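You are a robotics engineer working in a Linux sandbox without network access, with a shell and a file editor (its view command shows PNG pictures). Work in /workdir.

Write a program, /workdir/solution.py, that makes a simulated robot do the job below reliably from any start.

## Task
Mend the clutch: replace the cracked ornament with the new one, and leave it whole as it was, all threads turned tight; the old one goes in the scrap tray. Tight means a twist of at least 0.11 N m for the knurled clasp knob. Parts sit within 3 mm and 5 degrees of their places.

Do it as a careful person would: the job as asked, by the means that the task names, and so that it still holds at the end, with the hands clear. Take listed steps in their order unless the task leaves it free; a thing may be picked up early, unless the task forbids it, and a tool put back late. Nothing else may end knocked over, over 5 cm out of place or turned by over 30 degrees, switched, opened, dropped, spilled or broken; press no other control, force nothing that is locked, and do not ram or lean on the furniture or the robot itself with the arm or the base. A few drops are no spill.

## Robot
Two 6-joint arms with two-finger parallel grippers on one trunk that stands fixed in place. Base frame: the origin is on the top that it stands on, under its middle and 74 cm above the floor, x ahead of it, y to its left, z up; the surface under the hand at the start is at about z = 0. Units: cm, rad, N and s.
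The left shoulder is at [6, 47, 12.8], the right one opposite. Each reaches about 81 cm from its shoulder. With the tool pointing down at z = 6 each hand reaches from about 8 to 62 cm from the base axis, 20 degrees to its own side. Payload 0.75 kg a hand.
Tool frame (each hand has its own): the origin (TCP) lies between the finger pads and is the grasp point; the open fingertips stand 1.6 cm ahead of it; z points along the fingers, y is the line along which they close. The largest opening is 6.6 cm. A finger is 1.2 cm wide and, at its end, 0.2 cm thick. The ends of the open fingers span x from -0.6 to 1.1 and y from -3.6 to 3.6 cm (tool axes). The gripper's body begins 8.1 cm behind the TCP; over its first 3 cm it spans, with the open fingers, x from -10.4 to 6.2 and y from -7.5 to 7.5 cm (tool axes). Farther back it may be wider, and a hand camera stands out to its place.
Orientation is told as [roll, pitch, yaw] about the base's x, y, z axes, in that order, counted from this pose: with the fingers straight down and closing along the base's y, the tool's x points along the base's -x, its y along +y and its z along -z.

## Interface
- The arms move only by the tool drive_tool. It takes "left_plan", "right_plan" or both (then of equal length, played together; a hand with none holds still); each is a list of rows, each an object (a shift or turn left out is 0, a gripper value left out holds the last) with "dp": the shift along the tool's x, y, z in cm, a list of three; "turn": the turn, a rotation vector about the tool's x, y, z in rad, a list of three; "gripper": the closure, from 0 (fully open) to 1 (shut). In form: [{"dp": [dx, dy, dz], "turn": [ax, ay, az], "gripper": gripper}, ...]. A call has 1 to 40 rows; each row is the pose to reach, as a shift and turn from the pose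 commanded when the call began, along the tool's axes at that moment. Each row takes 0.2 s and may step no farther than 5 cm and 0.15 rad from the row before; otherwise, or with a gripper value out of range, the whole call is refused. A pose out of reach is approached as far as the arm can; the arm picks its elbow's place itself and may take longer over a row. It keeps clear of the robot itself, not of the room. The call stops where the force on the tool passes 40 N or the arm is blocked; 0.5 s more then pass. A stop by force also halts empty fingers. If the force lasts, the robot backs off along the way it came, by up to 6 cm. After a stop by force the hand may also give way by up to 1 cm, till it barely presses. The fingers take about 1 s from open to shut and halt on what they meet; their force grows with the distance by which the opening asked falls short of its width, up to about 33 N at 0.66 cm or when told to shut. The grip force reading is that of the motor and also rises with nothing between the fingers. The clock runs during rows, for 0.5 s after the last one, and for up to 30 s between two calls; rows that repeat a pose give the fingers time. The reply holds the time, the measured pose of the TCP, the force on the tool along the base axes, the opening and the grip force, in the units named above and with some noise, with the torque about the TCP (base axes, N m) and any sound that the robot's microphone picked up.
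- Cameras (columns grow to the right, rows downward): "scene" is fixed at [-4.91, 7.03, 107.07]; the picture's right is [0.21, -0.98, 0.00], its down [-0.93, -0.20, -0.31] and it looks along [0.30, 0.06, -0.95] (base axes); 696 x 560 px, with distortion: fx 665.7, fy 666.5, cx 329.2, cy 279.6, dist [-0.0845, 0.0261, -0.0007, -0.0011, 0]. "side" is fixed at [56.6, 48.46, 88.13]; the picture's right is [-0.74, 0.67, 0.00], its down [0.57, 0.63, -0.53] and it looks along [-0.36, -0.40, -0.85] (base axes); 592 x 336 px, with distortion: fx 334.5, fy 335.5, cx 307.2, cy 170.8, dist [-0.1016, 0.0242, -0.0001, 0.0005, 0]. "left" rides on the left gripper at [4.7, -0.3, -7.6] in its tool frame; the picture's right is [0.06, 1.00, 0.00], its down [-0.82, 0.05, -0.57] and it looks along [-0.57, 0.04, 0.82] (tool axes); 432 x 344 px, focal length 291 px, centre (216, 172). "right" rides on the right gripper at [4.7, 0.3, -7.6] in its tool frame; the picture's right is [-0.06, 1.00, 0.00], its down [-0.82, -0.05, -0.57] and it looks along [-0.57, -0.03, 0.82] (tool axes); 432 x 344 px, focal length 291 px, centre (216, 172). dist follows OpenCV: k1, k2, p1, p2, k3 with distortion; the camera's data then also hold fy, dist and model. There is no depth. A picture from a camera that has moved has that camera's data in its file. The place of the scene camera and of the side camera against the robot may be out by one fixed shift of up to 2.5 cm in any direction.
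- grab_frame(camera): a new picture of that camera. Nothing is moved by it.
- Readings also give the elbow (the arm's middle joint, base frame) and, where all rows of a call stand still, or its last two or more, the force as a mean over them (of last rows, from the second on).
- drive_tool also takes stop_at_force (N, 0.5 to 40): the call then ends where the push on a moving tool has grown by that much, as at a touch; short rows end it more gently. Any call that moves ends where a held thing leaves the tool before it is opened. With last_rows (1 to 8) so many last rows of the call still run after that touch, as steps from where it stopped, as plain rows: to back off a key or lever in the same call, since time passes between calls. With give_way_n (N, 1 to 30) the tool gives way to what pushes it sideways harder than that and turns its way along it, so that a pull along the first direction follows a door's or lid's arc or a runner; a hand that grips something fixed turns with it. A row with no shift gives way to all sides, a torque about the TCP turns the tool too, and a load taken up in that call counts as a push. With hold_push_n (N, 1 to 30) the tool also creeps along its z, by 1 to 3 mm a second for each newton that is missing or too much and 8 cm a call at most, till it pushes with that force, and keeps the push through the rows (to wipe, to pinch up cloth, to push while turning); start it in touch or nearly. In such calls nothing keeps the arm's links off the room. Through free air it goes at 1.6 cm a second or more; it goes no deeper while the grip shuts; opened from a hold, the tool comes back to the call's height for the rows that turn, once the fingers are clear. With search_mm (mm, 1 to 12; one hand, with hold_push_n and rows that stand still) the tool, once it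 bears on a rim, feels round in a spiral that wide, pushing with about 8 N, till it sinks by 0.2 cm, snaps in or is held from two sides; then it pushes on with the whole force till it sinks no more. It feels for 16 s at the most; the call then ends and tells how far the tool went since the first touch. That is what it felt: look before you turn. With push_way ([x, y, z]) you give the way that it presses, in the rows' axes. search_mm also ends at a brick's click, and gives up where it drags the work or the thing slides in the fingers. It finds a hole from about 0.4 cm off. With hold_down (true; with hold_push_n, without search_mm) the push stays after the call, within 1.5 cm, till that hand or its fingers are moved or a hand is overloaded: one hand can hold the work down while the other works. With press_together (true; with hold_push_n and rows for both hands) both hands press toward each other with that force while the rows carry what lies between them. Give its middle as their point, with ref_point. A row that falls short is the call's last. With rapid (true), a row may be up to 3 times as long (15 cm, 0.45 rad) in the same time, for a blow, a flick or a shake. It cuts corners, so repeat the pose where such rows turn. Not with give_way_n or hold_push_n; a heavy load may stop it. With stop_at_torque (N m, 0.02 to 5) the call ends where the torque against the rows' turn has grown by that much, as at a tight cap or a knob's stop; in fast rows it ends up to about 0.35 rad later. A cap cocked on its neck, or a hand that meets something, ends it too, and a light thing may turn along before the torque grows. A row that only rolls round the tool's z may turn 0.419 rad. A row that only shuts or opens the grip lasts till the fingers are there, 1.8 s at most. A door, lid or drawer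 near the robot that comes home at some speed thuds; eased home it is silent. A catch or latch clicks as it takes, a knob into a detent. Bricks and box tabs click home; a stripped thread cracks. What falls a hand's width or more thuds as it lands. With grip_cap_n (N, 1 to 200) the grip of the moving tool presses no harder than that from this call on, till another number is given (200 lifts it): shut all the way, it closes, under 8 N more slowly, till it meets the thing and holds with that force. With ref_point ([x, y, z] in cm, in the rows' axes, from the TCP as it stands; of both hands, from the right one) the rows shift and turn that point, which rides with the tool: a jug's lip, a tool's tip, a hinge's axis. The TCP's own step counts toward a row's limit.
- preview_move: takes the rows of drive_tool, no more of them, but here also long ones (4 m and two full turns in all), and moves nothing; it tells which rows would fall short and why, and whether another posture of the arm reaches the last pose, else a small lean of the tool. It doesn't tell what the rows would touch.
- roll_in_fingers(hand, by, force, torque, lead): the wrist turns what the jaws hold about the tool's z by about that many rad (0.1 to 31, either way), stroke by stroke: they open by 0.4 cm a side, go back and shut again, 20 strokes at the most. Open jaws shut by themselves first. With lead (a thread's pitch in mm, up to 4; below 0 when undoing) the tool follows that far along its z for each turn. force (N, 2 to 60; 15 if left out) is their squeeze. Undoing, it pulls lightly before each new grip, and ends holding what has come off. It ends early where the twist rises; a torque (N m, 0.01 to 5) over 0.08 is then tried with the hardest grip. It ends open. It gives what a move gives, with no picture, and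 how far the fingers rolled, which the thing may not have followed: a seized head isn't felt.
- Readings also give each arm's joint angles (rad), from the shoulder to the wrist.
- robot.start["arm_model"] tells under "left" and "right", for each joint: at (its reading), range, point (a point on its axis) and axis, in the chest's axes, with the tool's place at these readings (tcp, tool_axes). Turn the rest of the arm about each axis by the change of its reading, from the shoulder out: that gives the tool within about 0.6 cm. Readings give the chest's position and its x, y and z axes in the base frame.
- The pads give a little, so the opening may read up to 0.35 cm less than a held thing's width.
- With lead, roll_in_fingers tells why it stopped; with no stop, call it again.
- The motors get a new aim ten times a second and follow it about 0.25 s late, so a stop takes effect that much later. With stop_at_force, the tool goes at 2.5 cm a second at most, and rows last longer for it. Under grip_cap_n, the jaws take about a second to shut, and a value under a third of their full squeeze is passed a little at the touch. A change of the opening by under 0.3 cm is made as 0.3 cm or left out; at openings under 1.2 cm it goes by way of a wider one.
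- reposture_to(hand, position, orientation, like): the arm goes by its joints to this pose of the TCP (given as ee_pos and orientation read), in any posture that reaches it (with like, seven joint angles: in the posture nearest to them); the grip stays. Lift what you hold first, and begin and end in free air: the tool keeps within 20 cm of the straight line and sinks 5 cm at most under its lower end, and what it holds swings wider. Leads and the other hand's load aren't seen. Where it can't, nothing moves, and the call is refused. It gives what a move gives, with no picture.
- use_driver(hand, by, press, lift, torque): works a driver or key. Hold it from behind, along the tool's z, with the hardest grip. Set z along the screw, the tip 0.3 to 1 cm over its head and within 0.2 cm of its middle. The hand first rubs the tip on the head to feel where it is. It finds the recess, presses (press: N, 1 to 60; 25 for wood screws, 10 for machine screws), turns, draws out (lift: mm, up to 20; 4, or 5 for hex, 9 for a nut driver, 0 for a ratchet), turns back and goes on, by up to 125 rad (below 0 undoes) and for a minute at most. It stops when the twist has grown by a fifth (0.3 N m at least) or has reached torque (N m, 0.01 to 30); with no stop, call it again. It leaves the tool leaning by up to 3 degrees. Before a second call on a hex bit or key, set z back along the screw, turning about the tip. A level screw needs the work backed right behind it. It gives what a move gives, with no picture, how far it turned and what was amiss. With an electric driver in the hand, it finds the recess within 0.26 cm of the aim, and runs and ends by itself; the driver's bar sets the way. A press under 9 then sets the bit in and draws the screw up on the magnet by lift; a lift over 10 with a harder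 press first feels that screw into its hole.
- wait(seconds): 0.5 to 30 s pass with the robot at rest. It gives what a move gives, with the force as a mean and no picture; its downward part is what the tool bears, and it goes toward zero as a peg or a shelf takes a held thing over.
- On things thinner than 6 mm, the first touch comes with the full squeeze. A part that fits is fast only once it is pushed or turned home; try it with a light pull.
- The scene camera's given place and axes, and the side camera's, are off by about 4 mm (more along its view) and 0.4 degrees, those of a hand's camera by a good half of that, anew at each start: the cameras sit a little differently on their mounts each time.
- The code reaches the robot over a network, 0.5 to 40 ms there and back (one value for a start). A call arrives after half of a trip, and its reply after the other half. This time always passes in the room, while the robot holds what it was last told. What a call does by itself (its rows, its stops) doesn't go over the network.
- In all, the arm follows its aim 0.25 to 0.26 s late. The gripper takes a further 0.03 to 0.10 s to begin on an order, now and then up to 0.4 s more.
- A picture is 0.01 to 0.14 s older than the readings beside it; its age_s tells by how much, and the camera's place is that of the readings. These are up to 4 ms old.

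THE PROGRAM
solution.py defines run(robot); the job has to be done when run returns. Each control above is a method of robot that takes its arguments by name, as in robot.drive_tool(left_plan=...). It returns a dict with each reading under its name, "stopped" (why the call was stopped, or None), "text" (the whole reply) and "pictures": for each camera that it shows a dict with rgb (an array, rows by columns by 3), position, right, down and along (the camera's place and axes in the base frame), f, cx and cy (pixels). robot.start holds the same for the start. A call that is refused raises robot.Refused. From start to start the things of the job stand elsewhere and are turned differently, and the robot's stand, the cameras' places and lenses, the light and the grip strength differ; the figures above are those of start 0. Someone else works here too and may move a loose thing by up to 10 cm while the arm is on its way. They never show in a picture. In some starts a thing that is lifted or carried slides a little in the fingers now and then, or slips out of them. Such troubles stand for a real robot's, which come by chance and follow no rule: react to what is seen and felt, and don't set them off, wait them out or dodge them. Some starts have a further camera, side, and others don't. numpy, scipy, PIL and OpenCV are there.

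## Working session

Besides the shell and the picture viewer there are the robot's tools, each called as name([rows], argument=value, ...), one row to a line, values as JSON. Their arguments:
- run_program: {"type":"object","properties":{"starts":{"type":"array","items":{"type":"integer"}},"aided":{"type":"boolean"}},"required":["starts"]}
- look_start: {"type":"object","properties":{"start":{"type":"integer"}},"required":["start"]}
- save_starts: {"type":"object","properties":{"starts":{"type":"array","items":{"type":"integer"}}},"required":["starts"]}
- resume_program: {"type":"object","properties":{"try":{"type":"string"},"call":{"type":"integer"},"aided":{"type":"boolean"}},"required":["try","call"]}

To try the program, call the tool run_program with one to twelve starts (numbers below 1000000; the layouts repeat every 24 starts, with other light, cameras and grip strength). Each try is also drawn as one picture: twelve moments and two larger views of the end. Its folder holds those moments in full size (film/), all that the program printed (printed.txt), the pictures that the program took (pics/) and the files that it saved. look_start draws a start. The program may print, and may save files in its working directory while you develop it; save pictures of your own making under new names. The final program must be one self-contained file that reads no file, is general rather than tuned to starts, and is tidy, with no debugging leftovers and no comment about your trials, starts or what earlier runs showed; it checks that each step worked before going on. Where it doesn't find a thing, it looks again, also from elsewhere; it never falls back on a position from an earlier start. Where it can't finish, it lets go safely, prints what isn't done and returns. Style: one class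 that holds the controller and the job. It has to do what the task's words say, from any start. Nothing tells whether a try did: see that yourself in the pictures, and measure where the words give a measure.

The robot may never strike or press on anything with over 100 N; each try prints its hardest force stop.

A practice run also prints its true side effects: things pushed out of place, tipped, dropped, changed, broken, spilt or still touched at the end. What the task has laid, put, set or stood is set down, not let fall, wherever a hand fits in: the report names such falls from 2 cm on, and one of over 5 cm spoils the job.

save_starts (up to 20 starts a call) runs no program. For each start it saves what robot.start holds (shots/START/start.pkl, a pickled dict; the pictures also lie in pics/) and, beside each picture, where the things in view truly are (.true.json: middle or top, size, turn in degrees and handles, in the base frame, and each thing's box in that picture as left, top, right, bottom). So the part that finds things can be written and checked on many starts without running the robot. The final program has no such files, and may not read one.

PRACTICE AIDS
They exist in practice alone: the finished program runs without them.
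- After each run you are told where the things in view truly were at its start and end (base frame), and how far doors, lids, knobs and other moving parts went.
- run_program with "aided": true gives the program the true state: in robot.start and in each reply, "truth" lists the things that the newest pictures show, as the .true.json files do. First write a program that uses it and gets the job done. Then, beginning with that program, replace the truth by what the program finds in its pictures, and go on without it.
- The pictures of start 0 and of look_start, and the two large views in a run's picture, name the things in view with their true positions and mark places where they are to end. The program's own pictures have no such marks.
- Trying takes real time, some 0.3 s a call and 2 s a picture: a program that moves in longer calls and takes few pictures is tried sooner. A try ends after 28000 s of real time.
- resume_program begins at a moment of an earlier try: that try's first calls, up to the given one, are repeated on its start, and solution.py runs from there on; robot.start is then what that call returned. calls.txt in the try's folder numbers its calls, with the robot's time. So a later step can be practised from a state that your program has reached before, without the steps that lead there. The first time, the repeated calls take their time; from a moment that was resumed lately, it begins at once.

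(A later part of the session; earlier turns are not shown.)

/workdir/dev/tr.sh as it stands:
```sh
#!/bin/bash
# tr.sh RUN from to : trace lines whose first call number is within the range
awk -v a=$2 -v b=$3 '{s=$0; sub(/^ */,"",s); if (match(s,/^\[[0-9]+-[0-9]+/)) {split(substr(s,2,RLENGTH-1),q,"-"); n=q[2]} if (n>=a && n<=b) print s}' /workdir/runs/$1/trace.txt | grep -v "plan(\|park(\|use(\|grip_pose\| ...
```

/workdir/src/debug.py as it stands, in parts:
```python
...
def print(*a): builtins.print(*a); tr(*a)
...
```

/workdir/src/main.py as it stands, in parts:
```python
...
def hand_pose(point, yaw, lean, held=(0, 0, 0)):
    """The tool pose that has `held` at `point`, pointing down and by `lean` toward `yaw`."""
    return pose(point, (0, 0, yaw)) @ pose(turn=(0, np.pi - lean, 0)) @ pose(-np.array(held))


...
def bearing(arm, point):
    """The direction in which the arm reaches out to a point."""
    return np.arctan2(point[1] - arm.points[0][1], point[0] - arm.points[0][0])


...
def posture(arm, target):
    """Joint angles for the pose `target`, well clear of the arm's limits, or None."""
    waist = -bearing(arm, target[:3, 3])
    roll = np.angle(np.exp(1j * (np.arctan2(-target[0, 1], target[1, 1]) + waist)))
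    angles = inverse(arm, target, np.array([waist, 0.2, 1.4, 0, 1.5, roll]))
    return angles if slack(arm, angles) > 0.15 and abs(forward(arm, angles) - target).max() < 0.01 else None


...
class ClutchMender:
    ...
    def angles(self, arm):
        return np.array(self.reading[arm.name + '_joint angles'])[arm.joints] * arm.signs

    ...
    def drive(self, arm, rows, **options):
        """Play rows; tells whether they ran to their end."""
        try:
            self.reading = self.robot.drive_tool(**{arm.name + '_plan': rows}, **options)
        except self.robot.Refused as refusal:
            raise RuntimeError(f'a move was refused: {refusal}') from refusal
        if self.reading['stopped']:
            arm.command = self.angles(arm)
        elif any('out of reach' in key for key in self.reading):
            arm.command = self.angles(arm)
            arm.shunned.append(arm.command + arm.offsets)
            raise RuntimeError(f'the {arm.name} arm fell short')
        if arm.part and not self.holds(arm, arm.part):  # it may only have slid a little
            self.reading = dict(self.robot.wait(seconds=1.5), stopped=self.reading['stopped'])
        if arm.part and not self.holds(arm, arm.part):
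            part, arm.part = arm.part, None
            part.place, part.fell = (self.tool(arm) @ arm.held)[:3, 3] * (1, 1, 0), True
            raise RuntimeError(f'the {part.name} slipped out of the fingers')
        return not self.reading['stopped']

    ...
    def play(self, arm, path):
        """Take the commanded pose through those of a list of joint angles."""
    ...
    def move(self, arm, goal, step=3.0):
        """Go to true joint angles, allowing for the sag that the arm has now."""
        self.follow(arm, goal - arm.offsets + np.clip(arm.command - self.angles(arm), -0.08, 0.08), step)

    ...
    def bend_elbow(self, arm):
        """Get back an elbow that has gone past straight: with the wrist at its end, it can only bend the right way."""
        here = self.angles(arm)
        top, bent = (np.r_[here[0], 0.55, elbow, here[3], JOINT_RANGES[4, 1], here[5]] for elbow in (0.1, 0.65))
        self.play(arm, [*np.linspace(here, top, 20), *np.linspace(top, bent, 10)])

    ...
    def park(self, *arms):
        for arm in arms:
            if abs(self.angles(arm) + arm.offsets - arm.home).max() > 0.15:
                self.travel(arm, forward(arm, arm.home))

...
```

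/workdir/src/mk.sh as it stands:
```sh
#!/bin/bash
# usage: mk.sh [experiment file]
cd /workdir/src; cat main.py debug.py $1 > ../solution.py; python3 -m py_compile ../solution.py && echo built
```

resume_program(try="046_start149", call=259, aided=true)

```text
start 149: the program ran to its end; ended at 330 s after 24 calls; force stops 2, the hardest at 58 N; side effects: none; picture: runs/050_start149/film.png
truly, at the start (base frame, cm): ornament middle [27.6, -13.5, 1.0], turned -17.0 degrees; knurled clasp knob middle [24.0, 5.0, 15.1], turned -90.0 degrees; cracked ornament middle [24.0, 5.0, 13.1], turned -90.0 degrees; scrap tray top [23.8, 33.3, 0.4], turned -110.0 degrees; scrap tray middle [23.8, 33.3, 1.3], turned -110.0 degrees; box clutch middle [24.0, 5.0, 8.0], turned -90.0 degrees; leaflet middle [63.5, 8.8, 13.3], turned -97.0 degrees; ribbon reel middle [70.8, 50.0, 1.3], turned -40.0 degrees
truly, at the end (base frame, cm): ornament middle [27.6, -13.5, 1.0], turned -17.0 degrees; knurled clasp knob middle [13.0, 5.1, 1.0], turned 90.0 degrees; cracked ornament middle [24.6, 33.1, 1.4], turned -129.0 degrees; scrap tray top [23.8, 33.3, 0.4], turned -110.0 degrees; scrap tray middle [23.8, 33.3, 1.3], turned -110.0 degrees
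 [ 1.2   0.6   0.39 -0.01  1.13 -0.01] [29.17, -12.56, 40.4] None 310.9
flip [ 1.2   0.57  0.44 -0.01  1.11 -0.01] [29.21, -12.42, 40.15] None 314.6
flip [ 1.2   0.59  0.41  0.    1.12 -0.01] [29.11, -12.52, 40.42] None 318.3
flip [ 1.2   0.58  0.43 -0.01  1.11 -0.01] [29.28, -12.4, 40.23] None 322.1
park [ 0.07 -0.45  1.79  0.07  1.77  0.02] [28.08, 44.2, 29.49] None 327.7
      !! 15 drive_tool stopped in row 6 (right hand): the force on the tool passed its limit at 40 N (the readings are from after the stop); the commanded pose is now the measured one []
the right arm was stopped: stopped in row 6 (right hand): the force on the tool passed its limit at 40 N (the readings are from after the stop); the commanded pose is now the measured one
out [ 0.83 -0.41  1.62 -0.07  1.98  0.49] [20.81, -61.31, 33.3] stopped in row 6 (right hand): the force on the tool passed its limit at 40 N (the readings are from after the stop); the commanded pose is now the measured one 329.4
a move was refused: row 2 steps farther than a row can; nothing moved
flip [ 0.83 -0.41  1.62 -0.07  1.98  0.49] [20.81, -61.31, 33.3] stopped in row 6 (right hand): the force on the tool passed its limit at 40 N (the readings are from after the stop); the commanded pose is now the measured one 329.4
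a move was refused: row 1 steps farther than a row can; nothing moved
flip [ 0.83 -0.41  1.62 -0.07  1.98  0.49] [20.81, -61.31, 33.3] stopped in row 6 (right hand): the force on the tool passed its limit at 40 N (the readings are from after the stop); the commanded pose is now the measured one 329.4
a move was refused: row 1 steps farther than a row can; nothing moved
flip [ 0.83 -0.41  1.62 -0.07  1.98  0.49] [20.81, -61.31, 33.3] stopped in row 6 (right hand): the force on the tool passed its limit at 40 N (the readings are from after the stop); the commanded pose is now the measured one 329.4
a move was refused: row 1 steps farther than a row can; nothing moved
flip [ 0.83 -0.41  1.62 -0.07  1.98  0.49] [20.81, -61.31, 33.3] stopped in row 6 (right hand): the force on the tool passed its limit at 40 N (the readings are from after the stop); the commanded pose is now the measured one 329.4
      !! 16 drive_tool None [('right hand out of reach, approached as far as the arm can', 'row 2 (row 2: joint 5 at its end (1 is at the shoulder); short by 0.9 cm and 0.017 rad)')]
the right arm fell short
park [ 0.83 -0.42  1.52 -0.08  2.19  0.56] [18.41, -58.69, 36.49] None 330.5
real 24 cpu 1 sim 330.5
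```

```bash
cd /workdir; head -8 runs/050_start149/printed.txt | cut -c1-200; cat > /tmp/ed.py <<'E'
p='/workdir/src/main.py'; s=open(p).read()
def rep(a,b):
    global s
    assert s.count(a)==1,(s.count(a),a); s=s.replace(a,b)
rep('''        except self.robot.Refused as refusal:
''','''        except self.robot.Refused as refusal:
            arm.command = self.angles(arm)
''')
open(p,'w').write(s)
E
python3 /tmp/ed.py; cat > src/e10.py <<'E'

RESUME = ('046_start149',)
def experiment(job):
    job.reading = job.robot.wait(seconds=0.5)
    def show(tag): print(tag, job.angles(arm), job.reading[arm.name + '_ee_pos'], job.reading['stopped'], job.reading['time'])
    def attempt(tag, f):
        try: f()
        except RuntimeError as e: print(e)
        show(tag)
    for k in range(4):
        arm = job.arms[k % 2]
        if k:
            w = -bearing(arm, np.array([25.0, 0, 0]))
            attempt('out', lambda: job.move(arm, posture(arm, hand_pose((25, 0, 22), -w, 0.3))))
            for j in range(3):
                if job.angles(arm)[2] > 0.2:
                    attempt('pre', lambda: job.move(arm, np.array([w, 0.85, 0.5, 0, 1.3, 0])))
                    attempt('flip', lambda: job.play(arm, [*np.linspace(arm.command, [w, 0.95, 0.25, 0, 1.4, 0], 6), *np.linspace([w, 0.95, 0.2, 0, 1.4, 0], [w, 0.6, 0.2, 0, 1.4, 0], 8)]))
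                    attempt('in', lambda: job.play(arm, [*np.linspace(arm.command, arm.command + (0, 0.05, -0.25, 0, 0.1, 0), 4)]))
        for j in range(3):
            if job.angles(arm)[2] < 0.2: attempt('bend', lambda: job.bend_elbow(arm))
        attempt('park', lambda: job.park(arm))
E
src/mk.sh e10.py
```

```text
bend [ 1.23  0.56  0.65  0.04  2.19 -0.05] [20.33, 5.49, 26.32] None 293.7
park [ 0.06 -0.47  1.83  0.07  1.76  0.01] [27.51, 44.51, 28.45] None 298.4
      !! 6 drive_tool stopped in row 9 (right hand): the force on the tool passed its limit at 58 N (the readings are from after the stop); the commanded pose is now the measured one []
the right arm was stopped: stopped in row 9 (right hand): the force on the tool passed its limit at 58 N (the readings are from after the stop); the commanded pose is now the measured one
out [ 0.63 -0.36  1.83 -0.04  1.53  0.24] [28.64, -62.67, 26.2] stopped in row 9 (right hand): the force on the tool passed its limit at 58 N (the readings are from after the stop); the commanded pose
a move was refused: row 2 steps farther than a row can; nothing moved
flip [ 0.63 -0.36  1.83 -0.04  1.53  0.24] [28.64, -62.67, 26.2] stopped in row 9 (right hand): the force on the tool passed its limit at 58 N (the readings are from after the stop); the commanded pos
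a move was refused: row 1 steps farther than a row can; nothing moved
built
```

resume_program(try="046_start149", call=259, aided=true)

```text
start 149: the program ran to its end; ended at 389 s after 41 calls; force stops 0; side effects: none; picture: runs/051_start149/film.png
truly, at the start (base frame, cm): ornament middle [27.6, -13.5, 1.0], turned -17.0 degrees; knurled clasp knob middle [24.0, 5.0, 15.1], turned -90.0 degrees; cracked ornament middle [24.0, 5.0, 13.1], turned -90.0 degrees; scrap tray top [23.8, 33.3, 0.4], turned -110.0 degrees; scrap tray middle [23.8, 33.3, 1.3], turned -110.0 degrees; box clutch middle [24.0, 5.0, 8.0], turned -90.0 degrees; leaflet middle [63.5, 8.8, 13.3], turned -97.0 degrees; ribbon reel middle [70.8, 50.0, 1.3], turned -40.0 degrees
truly, at the end (base frame, cm): ornament middle [27.6, -13.5, 1.0], turned -17.0 degrees; knurled clasp knob middle [13.0, 5.1, 1.0], turned 90.0 degrees; cracked ornament middle [24.6, 33.1, 1.4], turned -129.0 degrees; scrap tray top [23.8, 33.3, 0.4], turned -110.0 degrees; scrap tray middle [23.8, 33.3, 1.3], turned -110.0 degrees
  1.41  0.01] [31.05, 14.23, 18.78] None 305.9
in [-1.19  0.79  0.47  0.01  1.26  0.  ] [30.96, 13.82, 22.71] None 307.4
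pre [-1.19  0.92  0.42 -0.    1.38 -0.  ] [30.37, 13.13, 14.52] None 309.0
flip [-1.19  0.53  0.37  0.    1.31 -0.  ] [28.12, 8.53, 42.56] None 312.5
in [-1.19  0.37  0.53  0.01  1.2  -0.  ] [27.31, 6.11, 47.06] None 314.0
pre [-1.19  0.9   0.48 -0.01  1.35 -0.  ] [29.84, 13.18, 14.49] None 317.1
flip [-1.19  0.47  0.5   0.01  1.25 -0.  ] [28.18, 8.29, 41.84] None 320.6
in [-1.19  0.35  0.56  0.01  1.19 -0.01] [27.25, 5.83, 47.07] None 322.1
park [-0.04 -0.44  1.8  -0.05  1.76 -0.05] [28.23, -45.08, 28.75] None 327.5
out [ 1.21  0.31  1.22  0.02  1.33 -0.03] [23.47, -0.17, 21.51] None 331.5
pre [ 1.2   0.88  0.43  0.04  1.35 -0.06] [29.01, -14.01, 17.31] None 333.4
      !! 20 drive_tool None [('left hand out of reach, approached as far as the arm can', 'row 7 (row 7: the arm is stretched; short by 1.0 cm and 0.017 rad)')]
the left arm fell short
flip [ 1.2   0.95  0.26 -0.01  1.39 -0.01] [30.47, -14.53, 18.71] None 335.3
in [ 1.19  0.81  0.42 -0.01  1.28 -0.01] [30.49, -14.24, 23.23] None 336.8
pre [ 1.19  0.93  0.38  0.04  1.41 -0.05] [29.46, -13.41, 15.3] None 338.3
flip [ 1.18  0.49  0.44 -0.    1.27  0.  ] [28.77, -8.06, 42.65] None 341.9
in [ 1.18  0.34  0.57 -0.01  1.18  0.  ] [27.8, -5.45, 47.42] None 343.4
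pre [ 1.19  0.92  0.43  0.04  1.38 -0.05] [29.51, -13.37, 15.05] None 346.5
flip [ 1.18  0.49  0.42 -0.    1.28  0.  ] [28.72, -8.01, 43.02] None 350.0
in [ 1.18  0.34  0.57 -0.01  1.18  0.01] [27.76, -5.41, 47.51] None 351.5
park [ 0.03 -0.43  1.78  0.1   1.79 -0.02] [28.0, 44.39, 29.32] None 356.8
out [-1.23  0.3   1.21  0.04  1.33 -0.04] [23.79, 0.29, 22.46] None 360.7
pre [-1.19  0.86  0.49 -0.    1.31  0.01] [30.21, 13.57, 16.78] None 362.6
flip [-1.19  0.49  0.44  0.    1.28  0.  ] [28.18, 8.33, 42.39] None 366.1
in [-1.19  0.35  0.58  0.01  1.18 -0.  ] [27.34, 5.93, 46.77] None 367.6
pre [-1.19  0.89  0.5  -0.01  1.34 -0.  ] [29.96, 13.04, 14.3] None 370.8
flip [-1.19  0.48  0.45  0.    1.27 -0.  ] [28.09, 8.28, 42.49] None 374.3
in [-1.19  0.37  0.54  0.01  1.2  -0.  ] [27.18, 5.99, 47.11] None 375.8
pre [-1.19  0.9   0.48 -0.01  1.35 -0.  ] [30.12, 13.08, 14.22] None 378.9
flip [-1.19  0.5   0.44  0.01  1.28 -0.  ] [28.15, 8.45, 42.04] None 382.4
in [-1.19  0.36  0.56  0.    1.19 -0.  ] [27.12, 6.12, 46.93] None 383.9
park [-0.04 -0.43  1.78 -0.04  1.79 -0.05] [28.19, -45.43, 29.06] None 389.3
real 53 cpu 1 sim 389.3
```

```bash
cd /workdir; cp src/main.py src/main_v17.py; src/mk.sh; awk 'length>120' src/main.py
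```

```text
built
```

run_program(starts=[155,156,157,158,159,160,161,162,163,164,173,175], aided=true)

```text
start 155: the program ran to its end; ended at 540 s after 422 calls; force stops 0; side effects: none; picture: runs/052_start155/film.png
truly, at the start (base frame, cm): ornament middle [30.8, -15.4, 1.0], turned -24.0 degrees; knurled clasp knob middle [29.0, 10.0, 15.1], turned -90.0 degrees; cracked ornament middle [29.0, 10.0, 13.1], turned -90.0 degrees; scrap tray top [24.2, 35.5, 0.4], turned -68.0 degrees; box clutch middle [29.0, 10.0, 8.0], turned -90.0 degrees; scrap tray middle [24.2, 35.5, 1.3], turned -68.0 degrees; leaflet middle [61.0, 12.1, 13.3], turned -92.0 degrees
truly, at the end (base frame, cm): ornament middle [29.0, 9.9, 13.1], turned 180.0 degrees; knurled clasp knob middle [29.0, 9.9, 15.1], turned -130.0 degrees; cracked ornament middle [23.5, 35.1, 1.4], turned -100.0 degrees; scrap tray top [24.2, 35.5, 0.4], turned -68.0 degrees; scrap tray middle [24.2, 35.5, 1.3], turned -68.0 degrees; box clutch middle [29.0, 9.9, 8.0], turned -91.0 degrees
      !! 93 drive_tool stopped in row 7 (left hand): the held thing left the tool; the commanded pose is now the measured one [('heard', 'thud')]
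Could not take the knob off: the knob slipped out of the fingers.
Could not fit the new ornament: the new ornament and the stud are not made out.
      [401-415 t530] tighten(left) -> 0.27
The clutch is mended.
real 489 cpu 34 sim 540.1

start 156: the program ran to its end; ended at 466 s after 390 calls; force stops 0; side effects: none; picture: runs/052_start156/film.png
truly, at the start (base frame, cm): ornament middle [15.7, -19.0, 1.0], turned 71.0 degrees; knurled clasp knob middle [29.0, 0.0, 15.1], turned -90.0 degrees; cracked ornament middle [29.0, 0.0, 13.1], turned -90.0 degrees; scrap tray top [21.6, 22.2, 0.4], turned -93.0 degrees; box clutch middle [29.0, 0.0, 8.0], turned -90.0 degrees; scrap tray middle [21.6, 22.2, 1.3], turned -93.0 degrees; leaflet middle [66.4, -2.2, 13.3], turned -92.0 degrees
truly, at the end (base frame, cm): ornament middle [29.1, 0.1, 13.1], turned -1.0 degrees; knurled clasp knob middle [29.0, 0.0, 15.1], turned -80.0 degrees; cracked ornament middle [22.5, 21.0, 1.4], turned -135.0 degrees; scrap tray top [21.6, 22.3, 0.4], turned -93.0 degrees; scrap tray middle [21.6, 22.3, 1.3], turned -93.0 degrees
      [360-382 t455] tighten(right) -> 0.22
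The clutch is mended.
real 433 cpu 26 sim 466.2

start 157: the program ran to its end; ended at 855 s after 528 calls; force stops 0; side effects: none; picture: runs/052_start157/film.png
truly, at the start (base frame, cm): ornament middle [6.4, -16.5, 1.0], turned -71.0 degrees; knurled clasp knob middle [24.0, -10.0, 15.1], turned -90.0 degrees; cracked ornament middle [24.0, -10.0, 13.1], turned -90.0 degrees; scrap tray top [39.6, 17.4, 0.4], turned -72.0 degrees; box clutch middle [24.0, -10.0, 8.0], turned -90.0 degrees; scrap tray middle [39.6, 17.4, 1.3], turned -72.0 degrees; leaflet middle [62.3, -1.1, 13.3], turned -92.0 degrees; repair ticket middle [60.4, -43.0, 3.1], turned -90.0 degrees
truly, at the end (base frame, cm): ornament middle [23.9, -10.1, 13.1], turned 120.0 degrees; knurled clasp knob middle [7.5, 35.2, 1.2], turned -52.0 degrees; cracked ornament middle [40.2, 16.4, 1.4], turned -77.0 degrees; scrap tray top [39.6, 17.5, 0.4], turned -72.0 degrees; box clutch middle [23.9, -10.1, 8.0], turned -90.0 degrees; scrap tray middle [39.6, 17.5, 1.3], turned -72.0 degrees; repair ticket middle [60.4, -43.0, 3.1], turned -90.0 degrees
      !! 84 wait None [('heard', 'thud')]
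Could not take the knob off: the knob slipped out of the fingers.
      !! 85 drive_tool stopped in row 1 (right hand): the held thing left the tool; the commanded pose is now the measured one []
Could not screw the knob on tight: no arm can take the knob there.
Could not screw the knob on tight: the knob is not where it was.
Could not screw the knob on tight: the knob is not where it was.
Could not screw the knob on tight: the knob is not where it was.
Could not screw the knob on tight: no arm can take the knob there.
Could not screw the knob on tight: the knob is not where it was.
Could not screw the knob on tight: the knob is not where it was.
Could not screw the knob on tight: the knob is not where it was.
Could not screw the knob on tight: the knob is not where it was.
      !! 522 drive_tool None [('left hand out of reach, approached as far as the arm can', "row 2 (row 2: the arm would meet the robot's body; short by 0.7 cm and 0.017 rad)")]
Could not screw the knob on tight: the left arm fell short.
Not done: screw the knob on tight.
real 684 cpu 105 sim 854.7

start 158: the program ran to its end; ended at 551 s after 436 calls; force stops 0; side effects: none; picture: runs/052_start158/film.png
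truly, at the start (base frame, cm): ornament middle [17.5, -3.0, 1.0], turned -149.0 degrees; knurled clasp knob middle [29.0, 0.0, 15.1], turned -90.0 degrees; cracked ornament middle [29.0, 0.0, 13.1], turned -90.0 degrees; scrap tray top [22.8, 34.3, 0.4], turned -97.0 degrees; box clutch middle [29.0, 0.0, 8.0], turned -90.0 degrees; scrap tray middle [22.8, 34.3, 1.3], turned -97.0 degrees; leaflet middle [64.4, 3.2, 13.3], turned -83.0 degrees
truly, at the end (base frame, cm): ornament middle [29.0, 0.0, 13.1], turned 150.0 degrees; knurled clasp knob middle [29.0, 0.1, 15.1], turned -136.0 degrees; cracked ornament middle [22.4, 33.3, 1.4], turned -141.0 degrees; scrap tray top [22.8, 34.3, 0.4], turned -97.0 degrees; scrap tray middle [22.8, 34.3, 1.3], turned -97.0 degrees
      !! 100 drive_tool stopped in row 13 (left hand): the held thing left the tool; the commanded pose is now the measured one [('heard', 'thud')]
Could not take the knob off: the knob slipped out of the fingers.
      [413-428 t539] tighten(left) -> 0.25
The clutch is mended.
real 488 cpu 34 sim 550.6

start 159: the program ran to its end; ended at 440 s after 358 calls; force stops 0; side effects: none; picture: runs/052_start159/film.png
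truly, at the start (base frame, cm): ornament middle [24.2, 23.3, 1.0], turned 167.0 degrees; knurled clasp knob middle [11.0, 10.0, 15.1], turned 90.0 degrees; cracked ornament middle [11.0, 10.0, 13.1], turned 90.0 degrees; scrap tray top [18.4, -19.5, 0.4], turned 57.0 degrees; scrap tray middle [18.4, -19.5, 1.3], turned 57.0 degrees
truly, at the end (base frame, cm): ornament middle [11.0, 10.0, 13.1], turned -149.0 degrees; knurled clasp knob middle [11.0, 10.1, 15.1], turned -91.0 degrees; cracked ornament middle [18.5, -19.1, 1.4], turned 40.0 degrees; scrap tray top [18.4, -19.5, 0.4], turned 57.0 degrees; scrap tray middle [18.4, -19.5, 1.3], turned 57.0 degrees; box clutch middle [11.0, 10.1, 8.0], turned 89.0 degrees
      [336-351 t429] tighten(left) -> 0.24
The clutch is mended.
real 412 cpu 25 sim 439.6

start 160: the program ran to its end; ended at 1088 s after 1014 calls; force stops 0; side effects: none; picture: runs/052_start160/film.png
truly, at the start (base frame, cm): ornament middle [33.0, -17.1, 1.0], turned -160.0 degrees; knurled clasp knob middle [29.0, 0.0, 15.1], turned -90.0 degrees; cracked ornament middle [29.0, 0.0, 13.1], turned -90.0 degrees; scrap tray top [22.0, 22.8, 0.4], turned -79.0 degrees; box clutch middle [29.0, 0.0, 8.0], turned -90.0 degrees; scrap tray middle [22.0, 22.8, 1.3], turned -79.0 degrees; leaflet middle [58.2, 1.6, 13.3], turned -71.0 degrees
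truly, at the end (base frame, cm): ornament middle [29.0, 0.0, 13.1], turned 121.0 degrees; knurled clasp knob middle [29.0, 0.0, 15.1], turned -74.0 degrees; cracked ornament middle [22.8, 22.9, 1.4], turned -116.0 degrees; scrap tray top [22.0, 22.8, 0.4], turned -79.0 degrees; scrap tray middle [22.0, 22.8, 1.3], turned -79.0 degrees
Could not screw the knob on tight: no arm can take the knob there.
      [985-1006 t1077] tighten(left) -> 0.24
The clutch is mended.
real 933 cpu 78 sim 1087.9

start 161: the program ran to its end; ended at 437 s after 347 calls; force stops 0; side effects: none; picture: runs/052_start161/film.png
truly, at the start (base frame, cm): ornament middle [21.2, 8.9, 1.0], turned 57.0 degrees; knurled clasp knob middle [11.0, 10.0, 15.1], turned 90.0 degrees; cracked ornament middle [11.0, 10.0, 13.1], turned 90.0 degrees; scrap tray top [1.6, -13.6, 0.4], turned 89.0 degrees; box clutch middle [11.0, 10.0, 8.0], turned 90.0 degrees
truly, at the end (base frame, cm): ornament middle [11.0, 10.0, 13.1], turned 45.0 degrees; knurled clasp knob middle [11.0, 9.9, 15.1], turned -75.0 degrees; cracked ornament middle [1.5, -13.4, 1.4], turned 137.0 degrees; scrap tray top [1.6, -13.9, 0.4], turned 89.0 degrees; box clutch middle [11.0, 9.9, 8.0], turned 89.0 degrees
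      !! 83 drive_tool stopped in row 5 (left hand): the held thing left the tool; the commanded pose is now the measured one [('heard', 'thud')]
Could not take the knob off: the knob slipped out of the fingers.
      [326-340 t427] tighten(left) -> 0.24
The clutch is mended.
real 414 cpu 27 sim 436.8

start 162: the program ran to its end; ended at 496 s after 401 calls; force stops 0; side effects: none; picture: runs/052_start162/film.png
truly, at the start (base frame, cm): ornament middle [33.5, -11.4, 1.0], turned 124.0 degrees; knurled clasp knob middle [24.0, 0.0, 15.1], turned -90.0 degrees; cracked ornament middle [24.0, 0.0, 13.1], turned -90.0 degrees; scrap tray top [40.6, 17.2, 0.4], turned -60.0 degrees; box clutch middle [24.0, 0.0, 8.0], turned -90.0 degrees; scrap tray middle [40.6, 17.2, 1.3], turned -60.0 degrees; leaflet middle [62.2, 7.4, 13.3], turned -93.0 degrees
truly, at the end (base frame, cm): ornament middle [24.0, 0.0, 13.1], turned 118.0 degrees; knurled clasp knob middle [24.0, 0.1, 15.1], turned -96.0 degrees; cracked ornament middle [40.8, 17.1, 1.4], turned -99.0 degrees; scrap tray top [40.6, 17.5, 0.4], turned -60.0 degrees; scrap tray middle [40.6, 17.5, 1.3], turned -60.0 degrees; repair ticket middle [60.4, -33.0, 3.1], turned -90.0 degrees
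      [379-393 t485] tighten(left) -> 0.26
The clutch is mended.
real 455 cpu 27 sim 496.2

start 163: the program ran to its end; ended at 466 s after 386 calls; force stops 0; side effects: none; picture: runs/052_start163/film.png
truly, at the start (base frame, cm): ornament middle [18.3, -28.3, 1.0], turned -76.0 degrees; knurled clasp knob middle [29.0, 0.0, 15.1], turned -90.0 degrees; cracked ornament middle [29.0, 0.0, 13.1], turned -90.0 degrees; scrap tray top [36.8, 31.1, 0.4], turned -102.0 degrees; box clutch middle [29.0, 0.0, 8.0], turned -90.0 degrees; scrap tray middle [36.8, 31.1, 1.3], turned -102.0 degrees; leaflet middle [58.2, 6.6, 13.3], turned -81.0 degrees
truly, at the end (base frame, cm): ornament middle [29.0, -0.1, 13.1], turned -121.0 degrees; knurled clasp knob middle [29.0, -0.1, 15.1], turned 120.0 degrees; cracked ornament middle [37.4, 30.5, 1.4], turned -122.0 degrees; scrap tray top [36.8, 31.1, 0.4], turned -102.0 degrees; scrap tray middle [36.8, 31.1, 1.3], turned -102.0 degrees
      [360-378 t454] tighten(right) -> 0.25
The clutch is mended.
real 433 cpu 26 sim 465.5

start 164: the program ran to its end; ended at 498 s after 410 calls; force stops 0; side effects: none; picture: runs/052_start164/film.png
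truly, at the start (base frame, cm): ornament middle [27.2, -21.2, 1.0], turned -13.0 degrees; knurled clasp knob middle [24.0, 5.0, 15.1], turned -90.0 degrees; cracked ornament middle [24.0, 5.0, 13.1], turned -90.0 degrees; scrap tray top [40.6, 32.2, 0.4], turned -59.0 degrees; box clutch middle [24.0, 5.0, 8.0], turned -90.0 degrees; scrap tray middle [40.6, 32.2, 1.3], turned -59.0 degrees; leaflet middle [64.1, 8.9, 13.3], turned -95.0 degrees
truly, at the end (base frame, cm): ornament middle [24.0, 4.9, 13.1], turned -60.0 degrees; knurled clasp knob middle [24.0, 4.9, 15.1], turned -75.0 degrees; cracked ornament middle [40.9, 31.5, 1.4], turned -105.0 degrees; scrap tray top [40.6, 32.2, 0.4], turned -59.0 degrees; scrap tray middle [40.6, 32.2, 1.3], turned -59.0 degrees
      [388-402 t486] tighten(left) -> 0.23
The clutch is mended.
real 454 cpu 26 sim 497.9

start 173: the program ran to its end; ended at 504 s after 422 calls; force stops 0; side effects: none; picture: runs/052_start173/film.png
truly, at the start (base frame, cm): ornament middle [27.6, -13.5, 1.0], turned -17.0 degrees; knurled clasp knob middle [24.0, 5.0, 15.1], turned -90.0 degrees; cracked ornament middle [24.0, 5.0, 13.1], turned -90.0 degrees; scrap tray top [23.8, 33.3, 0.4], turned -110.0 degrees; box clutch middle [24.0, 5.0, 8.0], turned -90.0 degrees; scrap tray middle [23.8, 33.3, 1.3], turned -110.0 degrees; leaflet middle [63.5, 8.7, 13.3], turned -97.0 degrees
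truly, at the end (base frame, cm): ornament middle [24.0, 5.1, 13.1], turned -91.0 degrees; knurled clasp knob middle [24.0, 5.0, 15.1], turned -81.0 degrees; cracked ornament middle [24.1, 32.6, 1.4], turned -130.0 degrees; scrap tray top [23.8, 33.3, 0.4], turned -110.0 degrees; scrap tray middle [23.8, 33.3, 1.3], turned -110.0 degrees
      [401-415 t494] tighten(left) -> 0.28
The clutch is mended.
real 461 cpu 27 sim 504.1

start 175: the program ran to its end; ended at 422 s after 341 calls; force stops 0; side effects: none; picture: runs/052_start175/film.png
truly, at the start (base frame, cm): ornament middle [27.1, 11.7, 1.0], turned -75.0 degrees; knurled clasp knob middle [11.0, 10.0, 15.1], turned 90.0 degrees; cracked ornament middle [11.0, 10.0, 13.1], turned 90.0 degrees; scrap tray top [19.7, -13.3, 0.4], turned 90.0 degrees; box clutch middle [11.0, 10.0, 8.0], turned 90.0 degrees
truly, at the end (base frame, cm): ornament middle [11.0, 10.1, 13.1], turned -36.0 degrees; knurled clasp knob middle [11.0, 10.0, 15.1], turned -68.0 degrees; cracked ornament middle [20.3, -13.0, 1.4], turned 9.0 degrees; scrap tray top [19.9, -12.8, 0.4], turned 90.0 degrees; scrap tray middle [19.9, -12.8, 1.3], turned 90.0 degrees; box clutch middle [11.0, 10.0, 8.0], turned 89.0 degrees
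      [320-334 t412] tighten(left) -> 0.23
The clutch is mended.
real 405 cpu 23 sim 422.1
```

```bash
cd /workdir; grep -n "Could not\|spot(\|pick_up(\|free_spot(\|fetch(\|righting" runs/052_start160/trace.txt | cut -c1-200 | head -60
```

```text
82:      [86-85 t126] free_spot(knob,[left,-0.00],[left,0],7) -> [16.07  3.12  1.21]
147:        [167-173 t222] spot(right,new ornament) -> True hits 4 share 0.17 rest [ 33.62 -18.26   1.49] axis [-0.  0.  1.] TRUE [33.0, -17.1, 1.0] tilt 0
160:      [157-185 t233] pick_up(right,new ornament,0) -> True
161:    [157-185 t233] fetch(new ornament,[28.31  0.76 13.56],[left,right]) -> {arm=right lean=0 yaws=[1.16,-0.07]}
198:        [230-236 t287] spot(left,knob) -> True hits 67 share 0.84 rest [16.08  3.26  1.42] axis [-0. -0.  1.] TRUE [16.6, 2.8, 1.0] tilt 0
211:      [229-257 t302] pick_up(left,knob,0) -> True
213:        [258-257 t302] free_spot(knob,[left,-0.01],[left,0],7) -> [16.07  3.12  1.21]
231:        [279-285 t337] spot(right,knob) -> True hits 66 share 0.82 rest [18.11  1.95  1.33] axis [-0.  0.  1.] TRUE [16.8, 2.6, 1.0] tilt 0
244:      [276-304 t353] pick_up(right,knob,0) -> True
246:        [305-304 t353] free_spot(knob,[right,0.00],[left,0],7) -> [16.07  5.22  1.45]
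263:        [324-331 t385] spot(right,knob) -> True hits 76 share 0.95 rest [16.16  5.26  1.17] axis [-0. -0.  1.] TRUE [14.7, 5.9, 1.0] tilt 0
276:      [323-347 t398] pick_up(right,knob,0) -> True
278:        [348-347 t398] free_spot(knob,[right,-0.01],[left,0],7) -> [16.07  3.12  1.45]
295:        [367-374 t425] spot(right,knob) -> True hits 71 share 0.89 rest [16.16  3.23  1.67] axis [-0. -0.  1.] TRUE [14.8, 3.9, 1.0] tilt 0
308:      [366-391 t437] pick_up(right,knob,0) -> True
310:        [392-391 t437] free_spot(knob,[right,-0.00],[left,0],7) -> [16.07  3.12  1.45]
328:        [413-419 t473] spot(left,knob) -> True hits 67 share 0.84 rest [14.28  4.2   1.2 ] axis [ 0. -0.  1.] TRUE [14.8, 3.8, 1.0] tilt 0
341:      [410-436 t486] pick_up(left,knob,0) -> True
343:        [437-436 t486] free_spot(knob,[left,0.00],[left,0],7) -> [16.07  3.12  1.21]
360:        [455-462 t514] spot(left,knob) -> True hits 67 share 0.84 rest [16.05  3.02  1.33] axis [-0.  0.  1.] TRUE [16.5, 2.6, 1.0] tilt 0
373:      [454-475 t525] pick_up(left,knob,0) -> True
375:        [476-475 t525] free_spot(knob,[left,0.00],[left,0],7) -> [16.07  3.12  1.21]
392:        [494-501 t551] spot(left,knob) -> True hits 69 share 0.86 rest [16.09  3.14  1.52] axis [0. 0. 1.] TRUE [16.6, 2.6, 1.0] tilt 0
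405:      [493-525 t569] pick_up(left,knob,0) -> True
407:        [526-525 t569] free_spot(knob,[left,0.01],[left,0],7) -> [16.07  3.12  1.21]
424:        [544-551 t598] spot(left,knob) -> True hits 69 share 0.86 rest [16.05  3.14  1.53] axis [0. 0. 1.] TRUE [16.5, 2.7, 1.0] tilt 0
437:      [543-566 t609] pick_up(left,knob,0) -> True
439:        [567-566 t609] free_spot(knob,[left,-0.00],[left,0],7) -> [16.07  3.12  1.21]
456:        [585-592 t636] spot(left,knob) -> True hits 67 share 0.84 rest [16.18  3.09  1.42] axis [0. 0. 1.] TRUE [16.6, 2.6, 1.0] tilt 0
469:      [584-614 t654] pick_up(left,knob,0) -> True
471:        [615-614 t654] free_spot(knob,[left,-0.01],[left,0],7) -> [16.07  3.12  1.21]
488:        [633-640 t680] spot(left,knob) -> True hits 71 share 0.89 rest [16.05  3.26  1.49] axis [-0. -0.  1.] TRUE [16.5, 2.8, 1.0] tilt 0
501:      [632-654 t691] pick_up(left,knob,0) -> True
503:        [655-654 t691] free_spot(knob,[left,0.00],[left,0],7) -> [16.07  3.12  1.21]
520:        [673-680 t720] spot(left,knob) -> True hits 68 share 0.85 rest [16.11  3.14  1.45] axis [ 0. -0.  1.] TRUE [16.6, 2.7, 1.0] tilt 0
533:      [672-693 t730] pick_up(left,knob,0) -> True
535:        [694-693 t730] free_spot(knob,[left,0.00],[left,0],7) -> [16.07  3.12  1.21]
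553:        [714-720 t764] spot(right,knob) -> True hits 66 share 0.82 rest [17.87  1.94  1.24] axis [-0.  0.  1.] TRUE [16.6, 2.6, 1.0] tilt 0
566:      [711-732 t773] pick_up(right,knob,0) -> True
568:        [733-732 t773] free_spot(knob,[right,0.00],[left,0],7) -> [16.07  3.12  1.45]
585:        [752-759 t800] spot(right,knob) -> True hits 74 share 0.93 rest [16.23  3.22  1.7 ] axis [ 0. -0.  1.] TRUE [14.9, 3.9, 1.0] tilt 0
598:      [751-786 t820] pick_up(right,knob,0) -> True
600:        [787-786 t820] free_spot(knob,[right,0.02],[left,0],7) -> [16.07  3.12  1.45]
618:        [808-814 t855] spot(left,knob) -> True hits 73 share 0.91 rest [14.31  4.2   1.38] axis [-0.  0.  1.] TRUE [14.8, 3.8, 1.0] tilt 0
631:      [805-826 t865] pick_up(left,knob,0) -> True
633:        [827-826 t865] free_spot(knob,[left,0.01],[left,0],7) -> [16.07  3.12  1.21]
642:    [229-841 t878] fetch(knob,[30.05 -0.91 15.49],[left],[0]) -> RAISED
644:Could not screw the knob on tight: no arm can take the knob there.
669:        [853-859 t909] spot(left,knob) -> True hits 64 share 0.80 rest [16.1   3.01  1.34] axis [-0.  0.  1.] TRUE [16.6, 2.6, 1.0] tilt 0
682:      [852-871 t919] pick_up(left,knob,0) -> True
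683:    [852-871 t919] fetch(knob,[28.45  0.83 15.5 ],[left],[0]) -> {arm=left lean=0 yaws=[-1.34,0.08]}
```

```bash
cd /workdir; dev/tr.sh 052_start157 76 90 200; grep -n "Could not\|spot(\|fetch(\|righting\|search(knob" runs/052_start157/trace.txt | cut -c1-200 | head -40
```

```text
[74-78 t113] slide(right,[0.03 0.06 0.8 ],T[ 24.25 -10.51  12.18]z[0.4 0. ],4.07,0.15) -> True rel [-0.07  0.    4.04] tilt 1.1 TRUE [-0.2  0.2  4. ] tilt 1 yaw 121.0 cl [23.9, -10.1, 8.0] 0
[80-79 t113] watch_held(right,..) -> True hits 31 share 0.58 held T[-0.19 -0.    1.  ]z[-0.4  0. ] rel [-0.27  0.09  3.83] tilt 1.0 TRUE [-0.2  0.2  4. ] tilt 1 yaw 121.0 cl [23.9, -10.1, 8.0] 0
[80-79 t113] watch_clutch(right,..,True) -> True hits 86 share 0.71 clutch T[ 24.18 -10.61  12.23]z[0.2 0. ] rel [-0.21  0.19  3.78] tilt 0.9 TRUE [-0.2  0.2  4. ] tilt 1 yaw 121.0 cl [23.9, -10.1, 8.
[80-81 t115] slide(right,[0.03 0.06 0.8 ],T[ 24.25 -10.51  12.18]z[0.4 0. ],4.60,0.15) -> True rel [-0.14  0.24  4.34] tilt 0.7 TRUE [-0.2  0.3  4.5] tilt 1 yaw 122.0 cl [23.9, -10.1, 8.0] 0
[83-82 t115] watch_held(right,..) -> True hits 32 share 0.62 held T[-0.21  0.    1.05]z[-0.5  0.1] rel [-0.17  0.23  4.29] tilt 0.7 TRUE [-0.2  0.3  4.5] tilt 1 yaw 122.0 cl [23.9, -10.1, 8.0] 0
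[83-82 t115] watch_clutch(right,..,True) -> True hits 94 share 0.72 clutch T[ 24.24 -10.67  12.28]z[ 0.3 -0.2] rel [-0.22  0.29  4.23] tilt 0.9 TRUE [-0.2  0.3  4.5] tilt 1 yaw 122.0 cl [23.9, -10.1, 
[74-82 t115] lift_off(right) -> True
[83-82 t115] free_spot(knob,[right,0.01],[right,0],7) -> [12.54 -8.72  1.08]
!! 84 wait None [('heard', 'thud')]
[83-84 t119] hover(right,[12.54 -8.72  1.08],0.01) -> RAISED
[83-84 t119] set_aside(right) -> RAISED
[16-84 t119] take_knob_off(False) -> RAISED
Could not take the knob off: the knob slipped out of the fingers.
!! 85 drive_tool stopped in row 1 (right hand): the held thing left the tool; the commanded pose is now the measured one []
[85-88 t128] let_go()
[91-90 t131] watch_clutch(right,..,True) -> True hits 117 share 0.97 clutch T[ 24.24 -10.59  12.28]z[0.6 0. ]
78:      [83-82 t115] free_spot(knob,[right,0.01],[right,0],7) -> [12.54 -8.72  1.08]
86:Could not take the knob off: the knob slipped out of the fingers.
104:      [95-95 t138] search(knob,1.00,[ 24.09 -10.24   0.  ],..) -> [ 8.51 34.75  1.  ]
165:        [164-171 t225] spot(right,new ornament) -> True hits 4 share 0.22 rest [ 12.19 -18.11   1.24] axis [ 0. -0.  1.] TRUE [12.2, -17.8, 1.0] tilt 0
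174:        [173-180 t243] spot(right,new ornament) -> True hits 3 share 0.14 rest [ 13.68 -18.44   1.31] axis [0. 0. 1.] TRUE [13.6, -18.1, 1.0] tilt 0
188:    [163-193 t256] fetch(new ornament,[24.33 -9.98 13.55],[left,right]) -> {arm=right lean=0 yaws=[2.26,-0.09]}
225:        [234-242 t316] spot(left,knob) -> True hits 67 share 0.84 rest [ 7.94 35.45  0.92] axis [-0.79 -0.6  -0.07] TRUE [7.5, 35.2, 1.2] tilt 90
236:    [231-242 t316] fetch(knob,[ 24.22 -10.49  15.23],[right],[0]) -> RAISED
238:Could not screw the knob on tight: no arm can take the knob there.
255:      [253-253 t338] search(knob,1.00,[ 7.94 35.45  0.92],..) -> [ 8.51 34.78  1.  ]
263:        [255-260 t357] spot(left,knob) -> False
265:    [254-260 t357] fetch(knob,[ 24.16 -10.55  15.28],[right],[0]) -> RAISED
267:Could not screw the knob on tight: the knob is not where it was.
284:      [274-274 t384] search(knob,1.00,[ 8.51 34.78  1.  ],..) -> [ 8.53 34.77  1.  ]
292:        [276-279 t395] spot(left,knob) -> False
294:    [275-279 t395] fetch(knob,[ 24.11 -10.57  15.2 ],[right],[0]) -> RAISED
296:Could not screw the knob on tight: the knob is not where it was.
324:      [300-300 t428] search(knob,1.00,[ 8.53 34.77  1.  ],..) -> [ 8.53 34.78  1.  ]
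345:        [314-324 t469] spot(left,knob) -> True hits 69 share 0.86 rest [ 7.91 35.37  0.74] axis [-0.79 -0.61 -0.07] TRUE [7.5, 35.2, 1.2] tilt 90
356:        [326-330 t484] spot(left,knob) -> False
358:    [301-330 t484] fetch(knob,[ 24.19 -10.69  15.51],[right],[0]) -> RAISED
360:Could not screw the knob on tight: the knob is not where it was.
377:      [344-344 t511] search(knob,1.00,[ 7.91 35.37  0.74],..) -> [ 8.5  34.77  1.  ]
387:        [346-355 t536] spot(left,knob) -> True hits 75 share 0.94 rest [ 7.89 35.42  0.59] axis [-0.79 -0.61 -0.05] TRUE [7.5, 35.2, 1.2] tilt 90
400:        [357-366 t562] spot(left,knob) -> True hits 67 share 0.84 rest [ 7.88 35.44  0.73] axis [-0.79 -0.61 -0.05] TRUE [7.5, 35.2, 1.2] tilt 90
409:    [345-366 t562] fetch(knob,[ 24.25 -10.71  15.53],[right],[0]) -> RAISED
411:Could not screw the knob on tight: no arm can take the knob there.
428:      [377-377 t582] search(knob,1.00,[ 7.88 35.44  0.73],..) -> [ 8.53 34.77  1.  ]
436:        [379-384 t601] spot(left,knob) -> False
438:    [378-384 t601] fetch(knob,[ 24.17 -10.71  15.51],[right],[0]) -> RAISED
440:Could not screw the knob on tight: the knob is not where it was.
468:      [407-407 t640] search(knob,1.00,[ 8.53 34.77  1.  ],..) -> [ 8.52 34.77  1.  ]
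487:        [421-425 t667] spot(left,knob) -> False
489:    [408-425 t667] fetch(knob,[ 24.4  -10.66  15.59],[right],[0]) -> RAISED
491:Could not screw the knob on tight: the knob is not where it was.
508:      [437-437 t688] search(knob,1.00,[ 8.52 34.77  1.  ],..) -> [ 8.49 34.78  1.  ]
516:        [439-442 t699] spot(left,knob) -> False
518:    [438-442 t699] fetch(knob,[ 24.47 -10.62  15.66],[right],[0]) -> RAISED
520:Could not screw the knob on tight: the knob is not where it was.
537:      [454-454 t719] search(knob,1.00,[ 8.49 34.78  1.  ],..) -> [ 8.53 34.77  1.  ]
```

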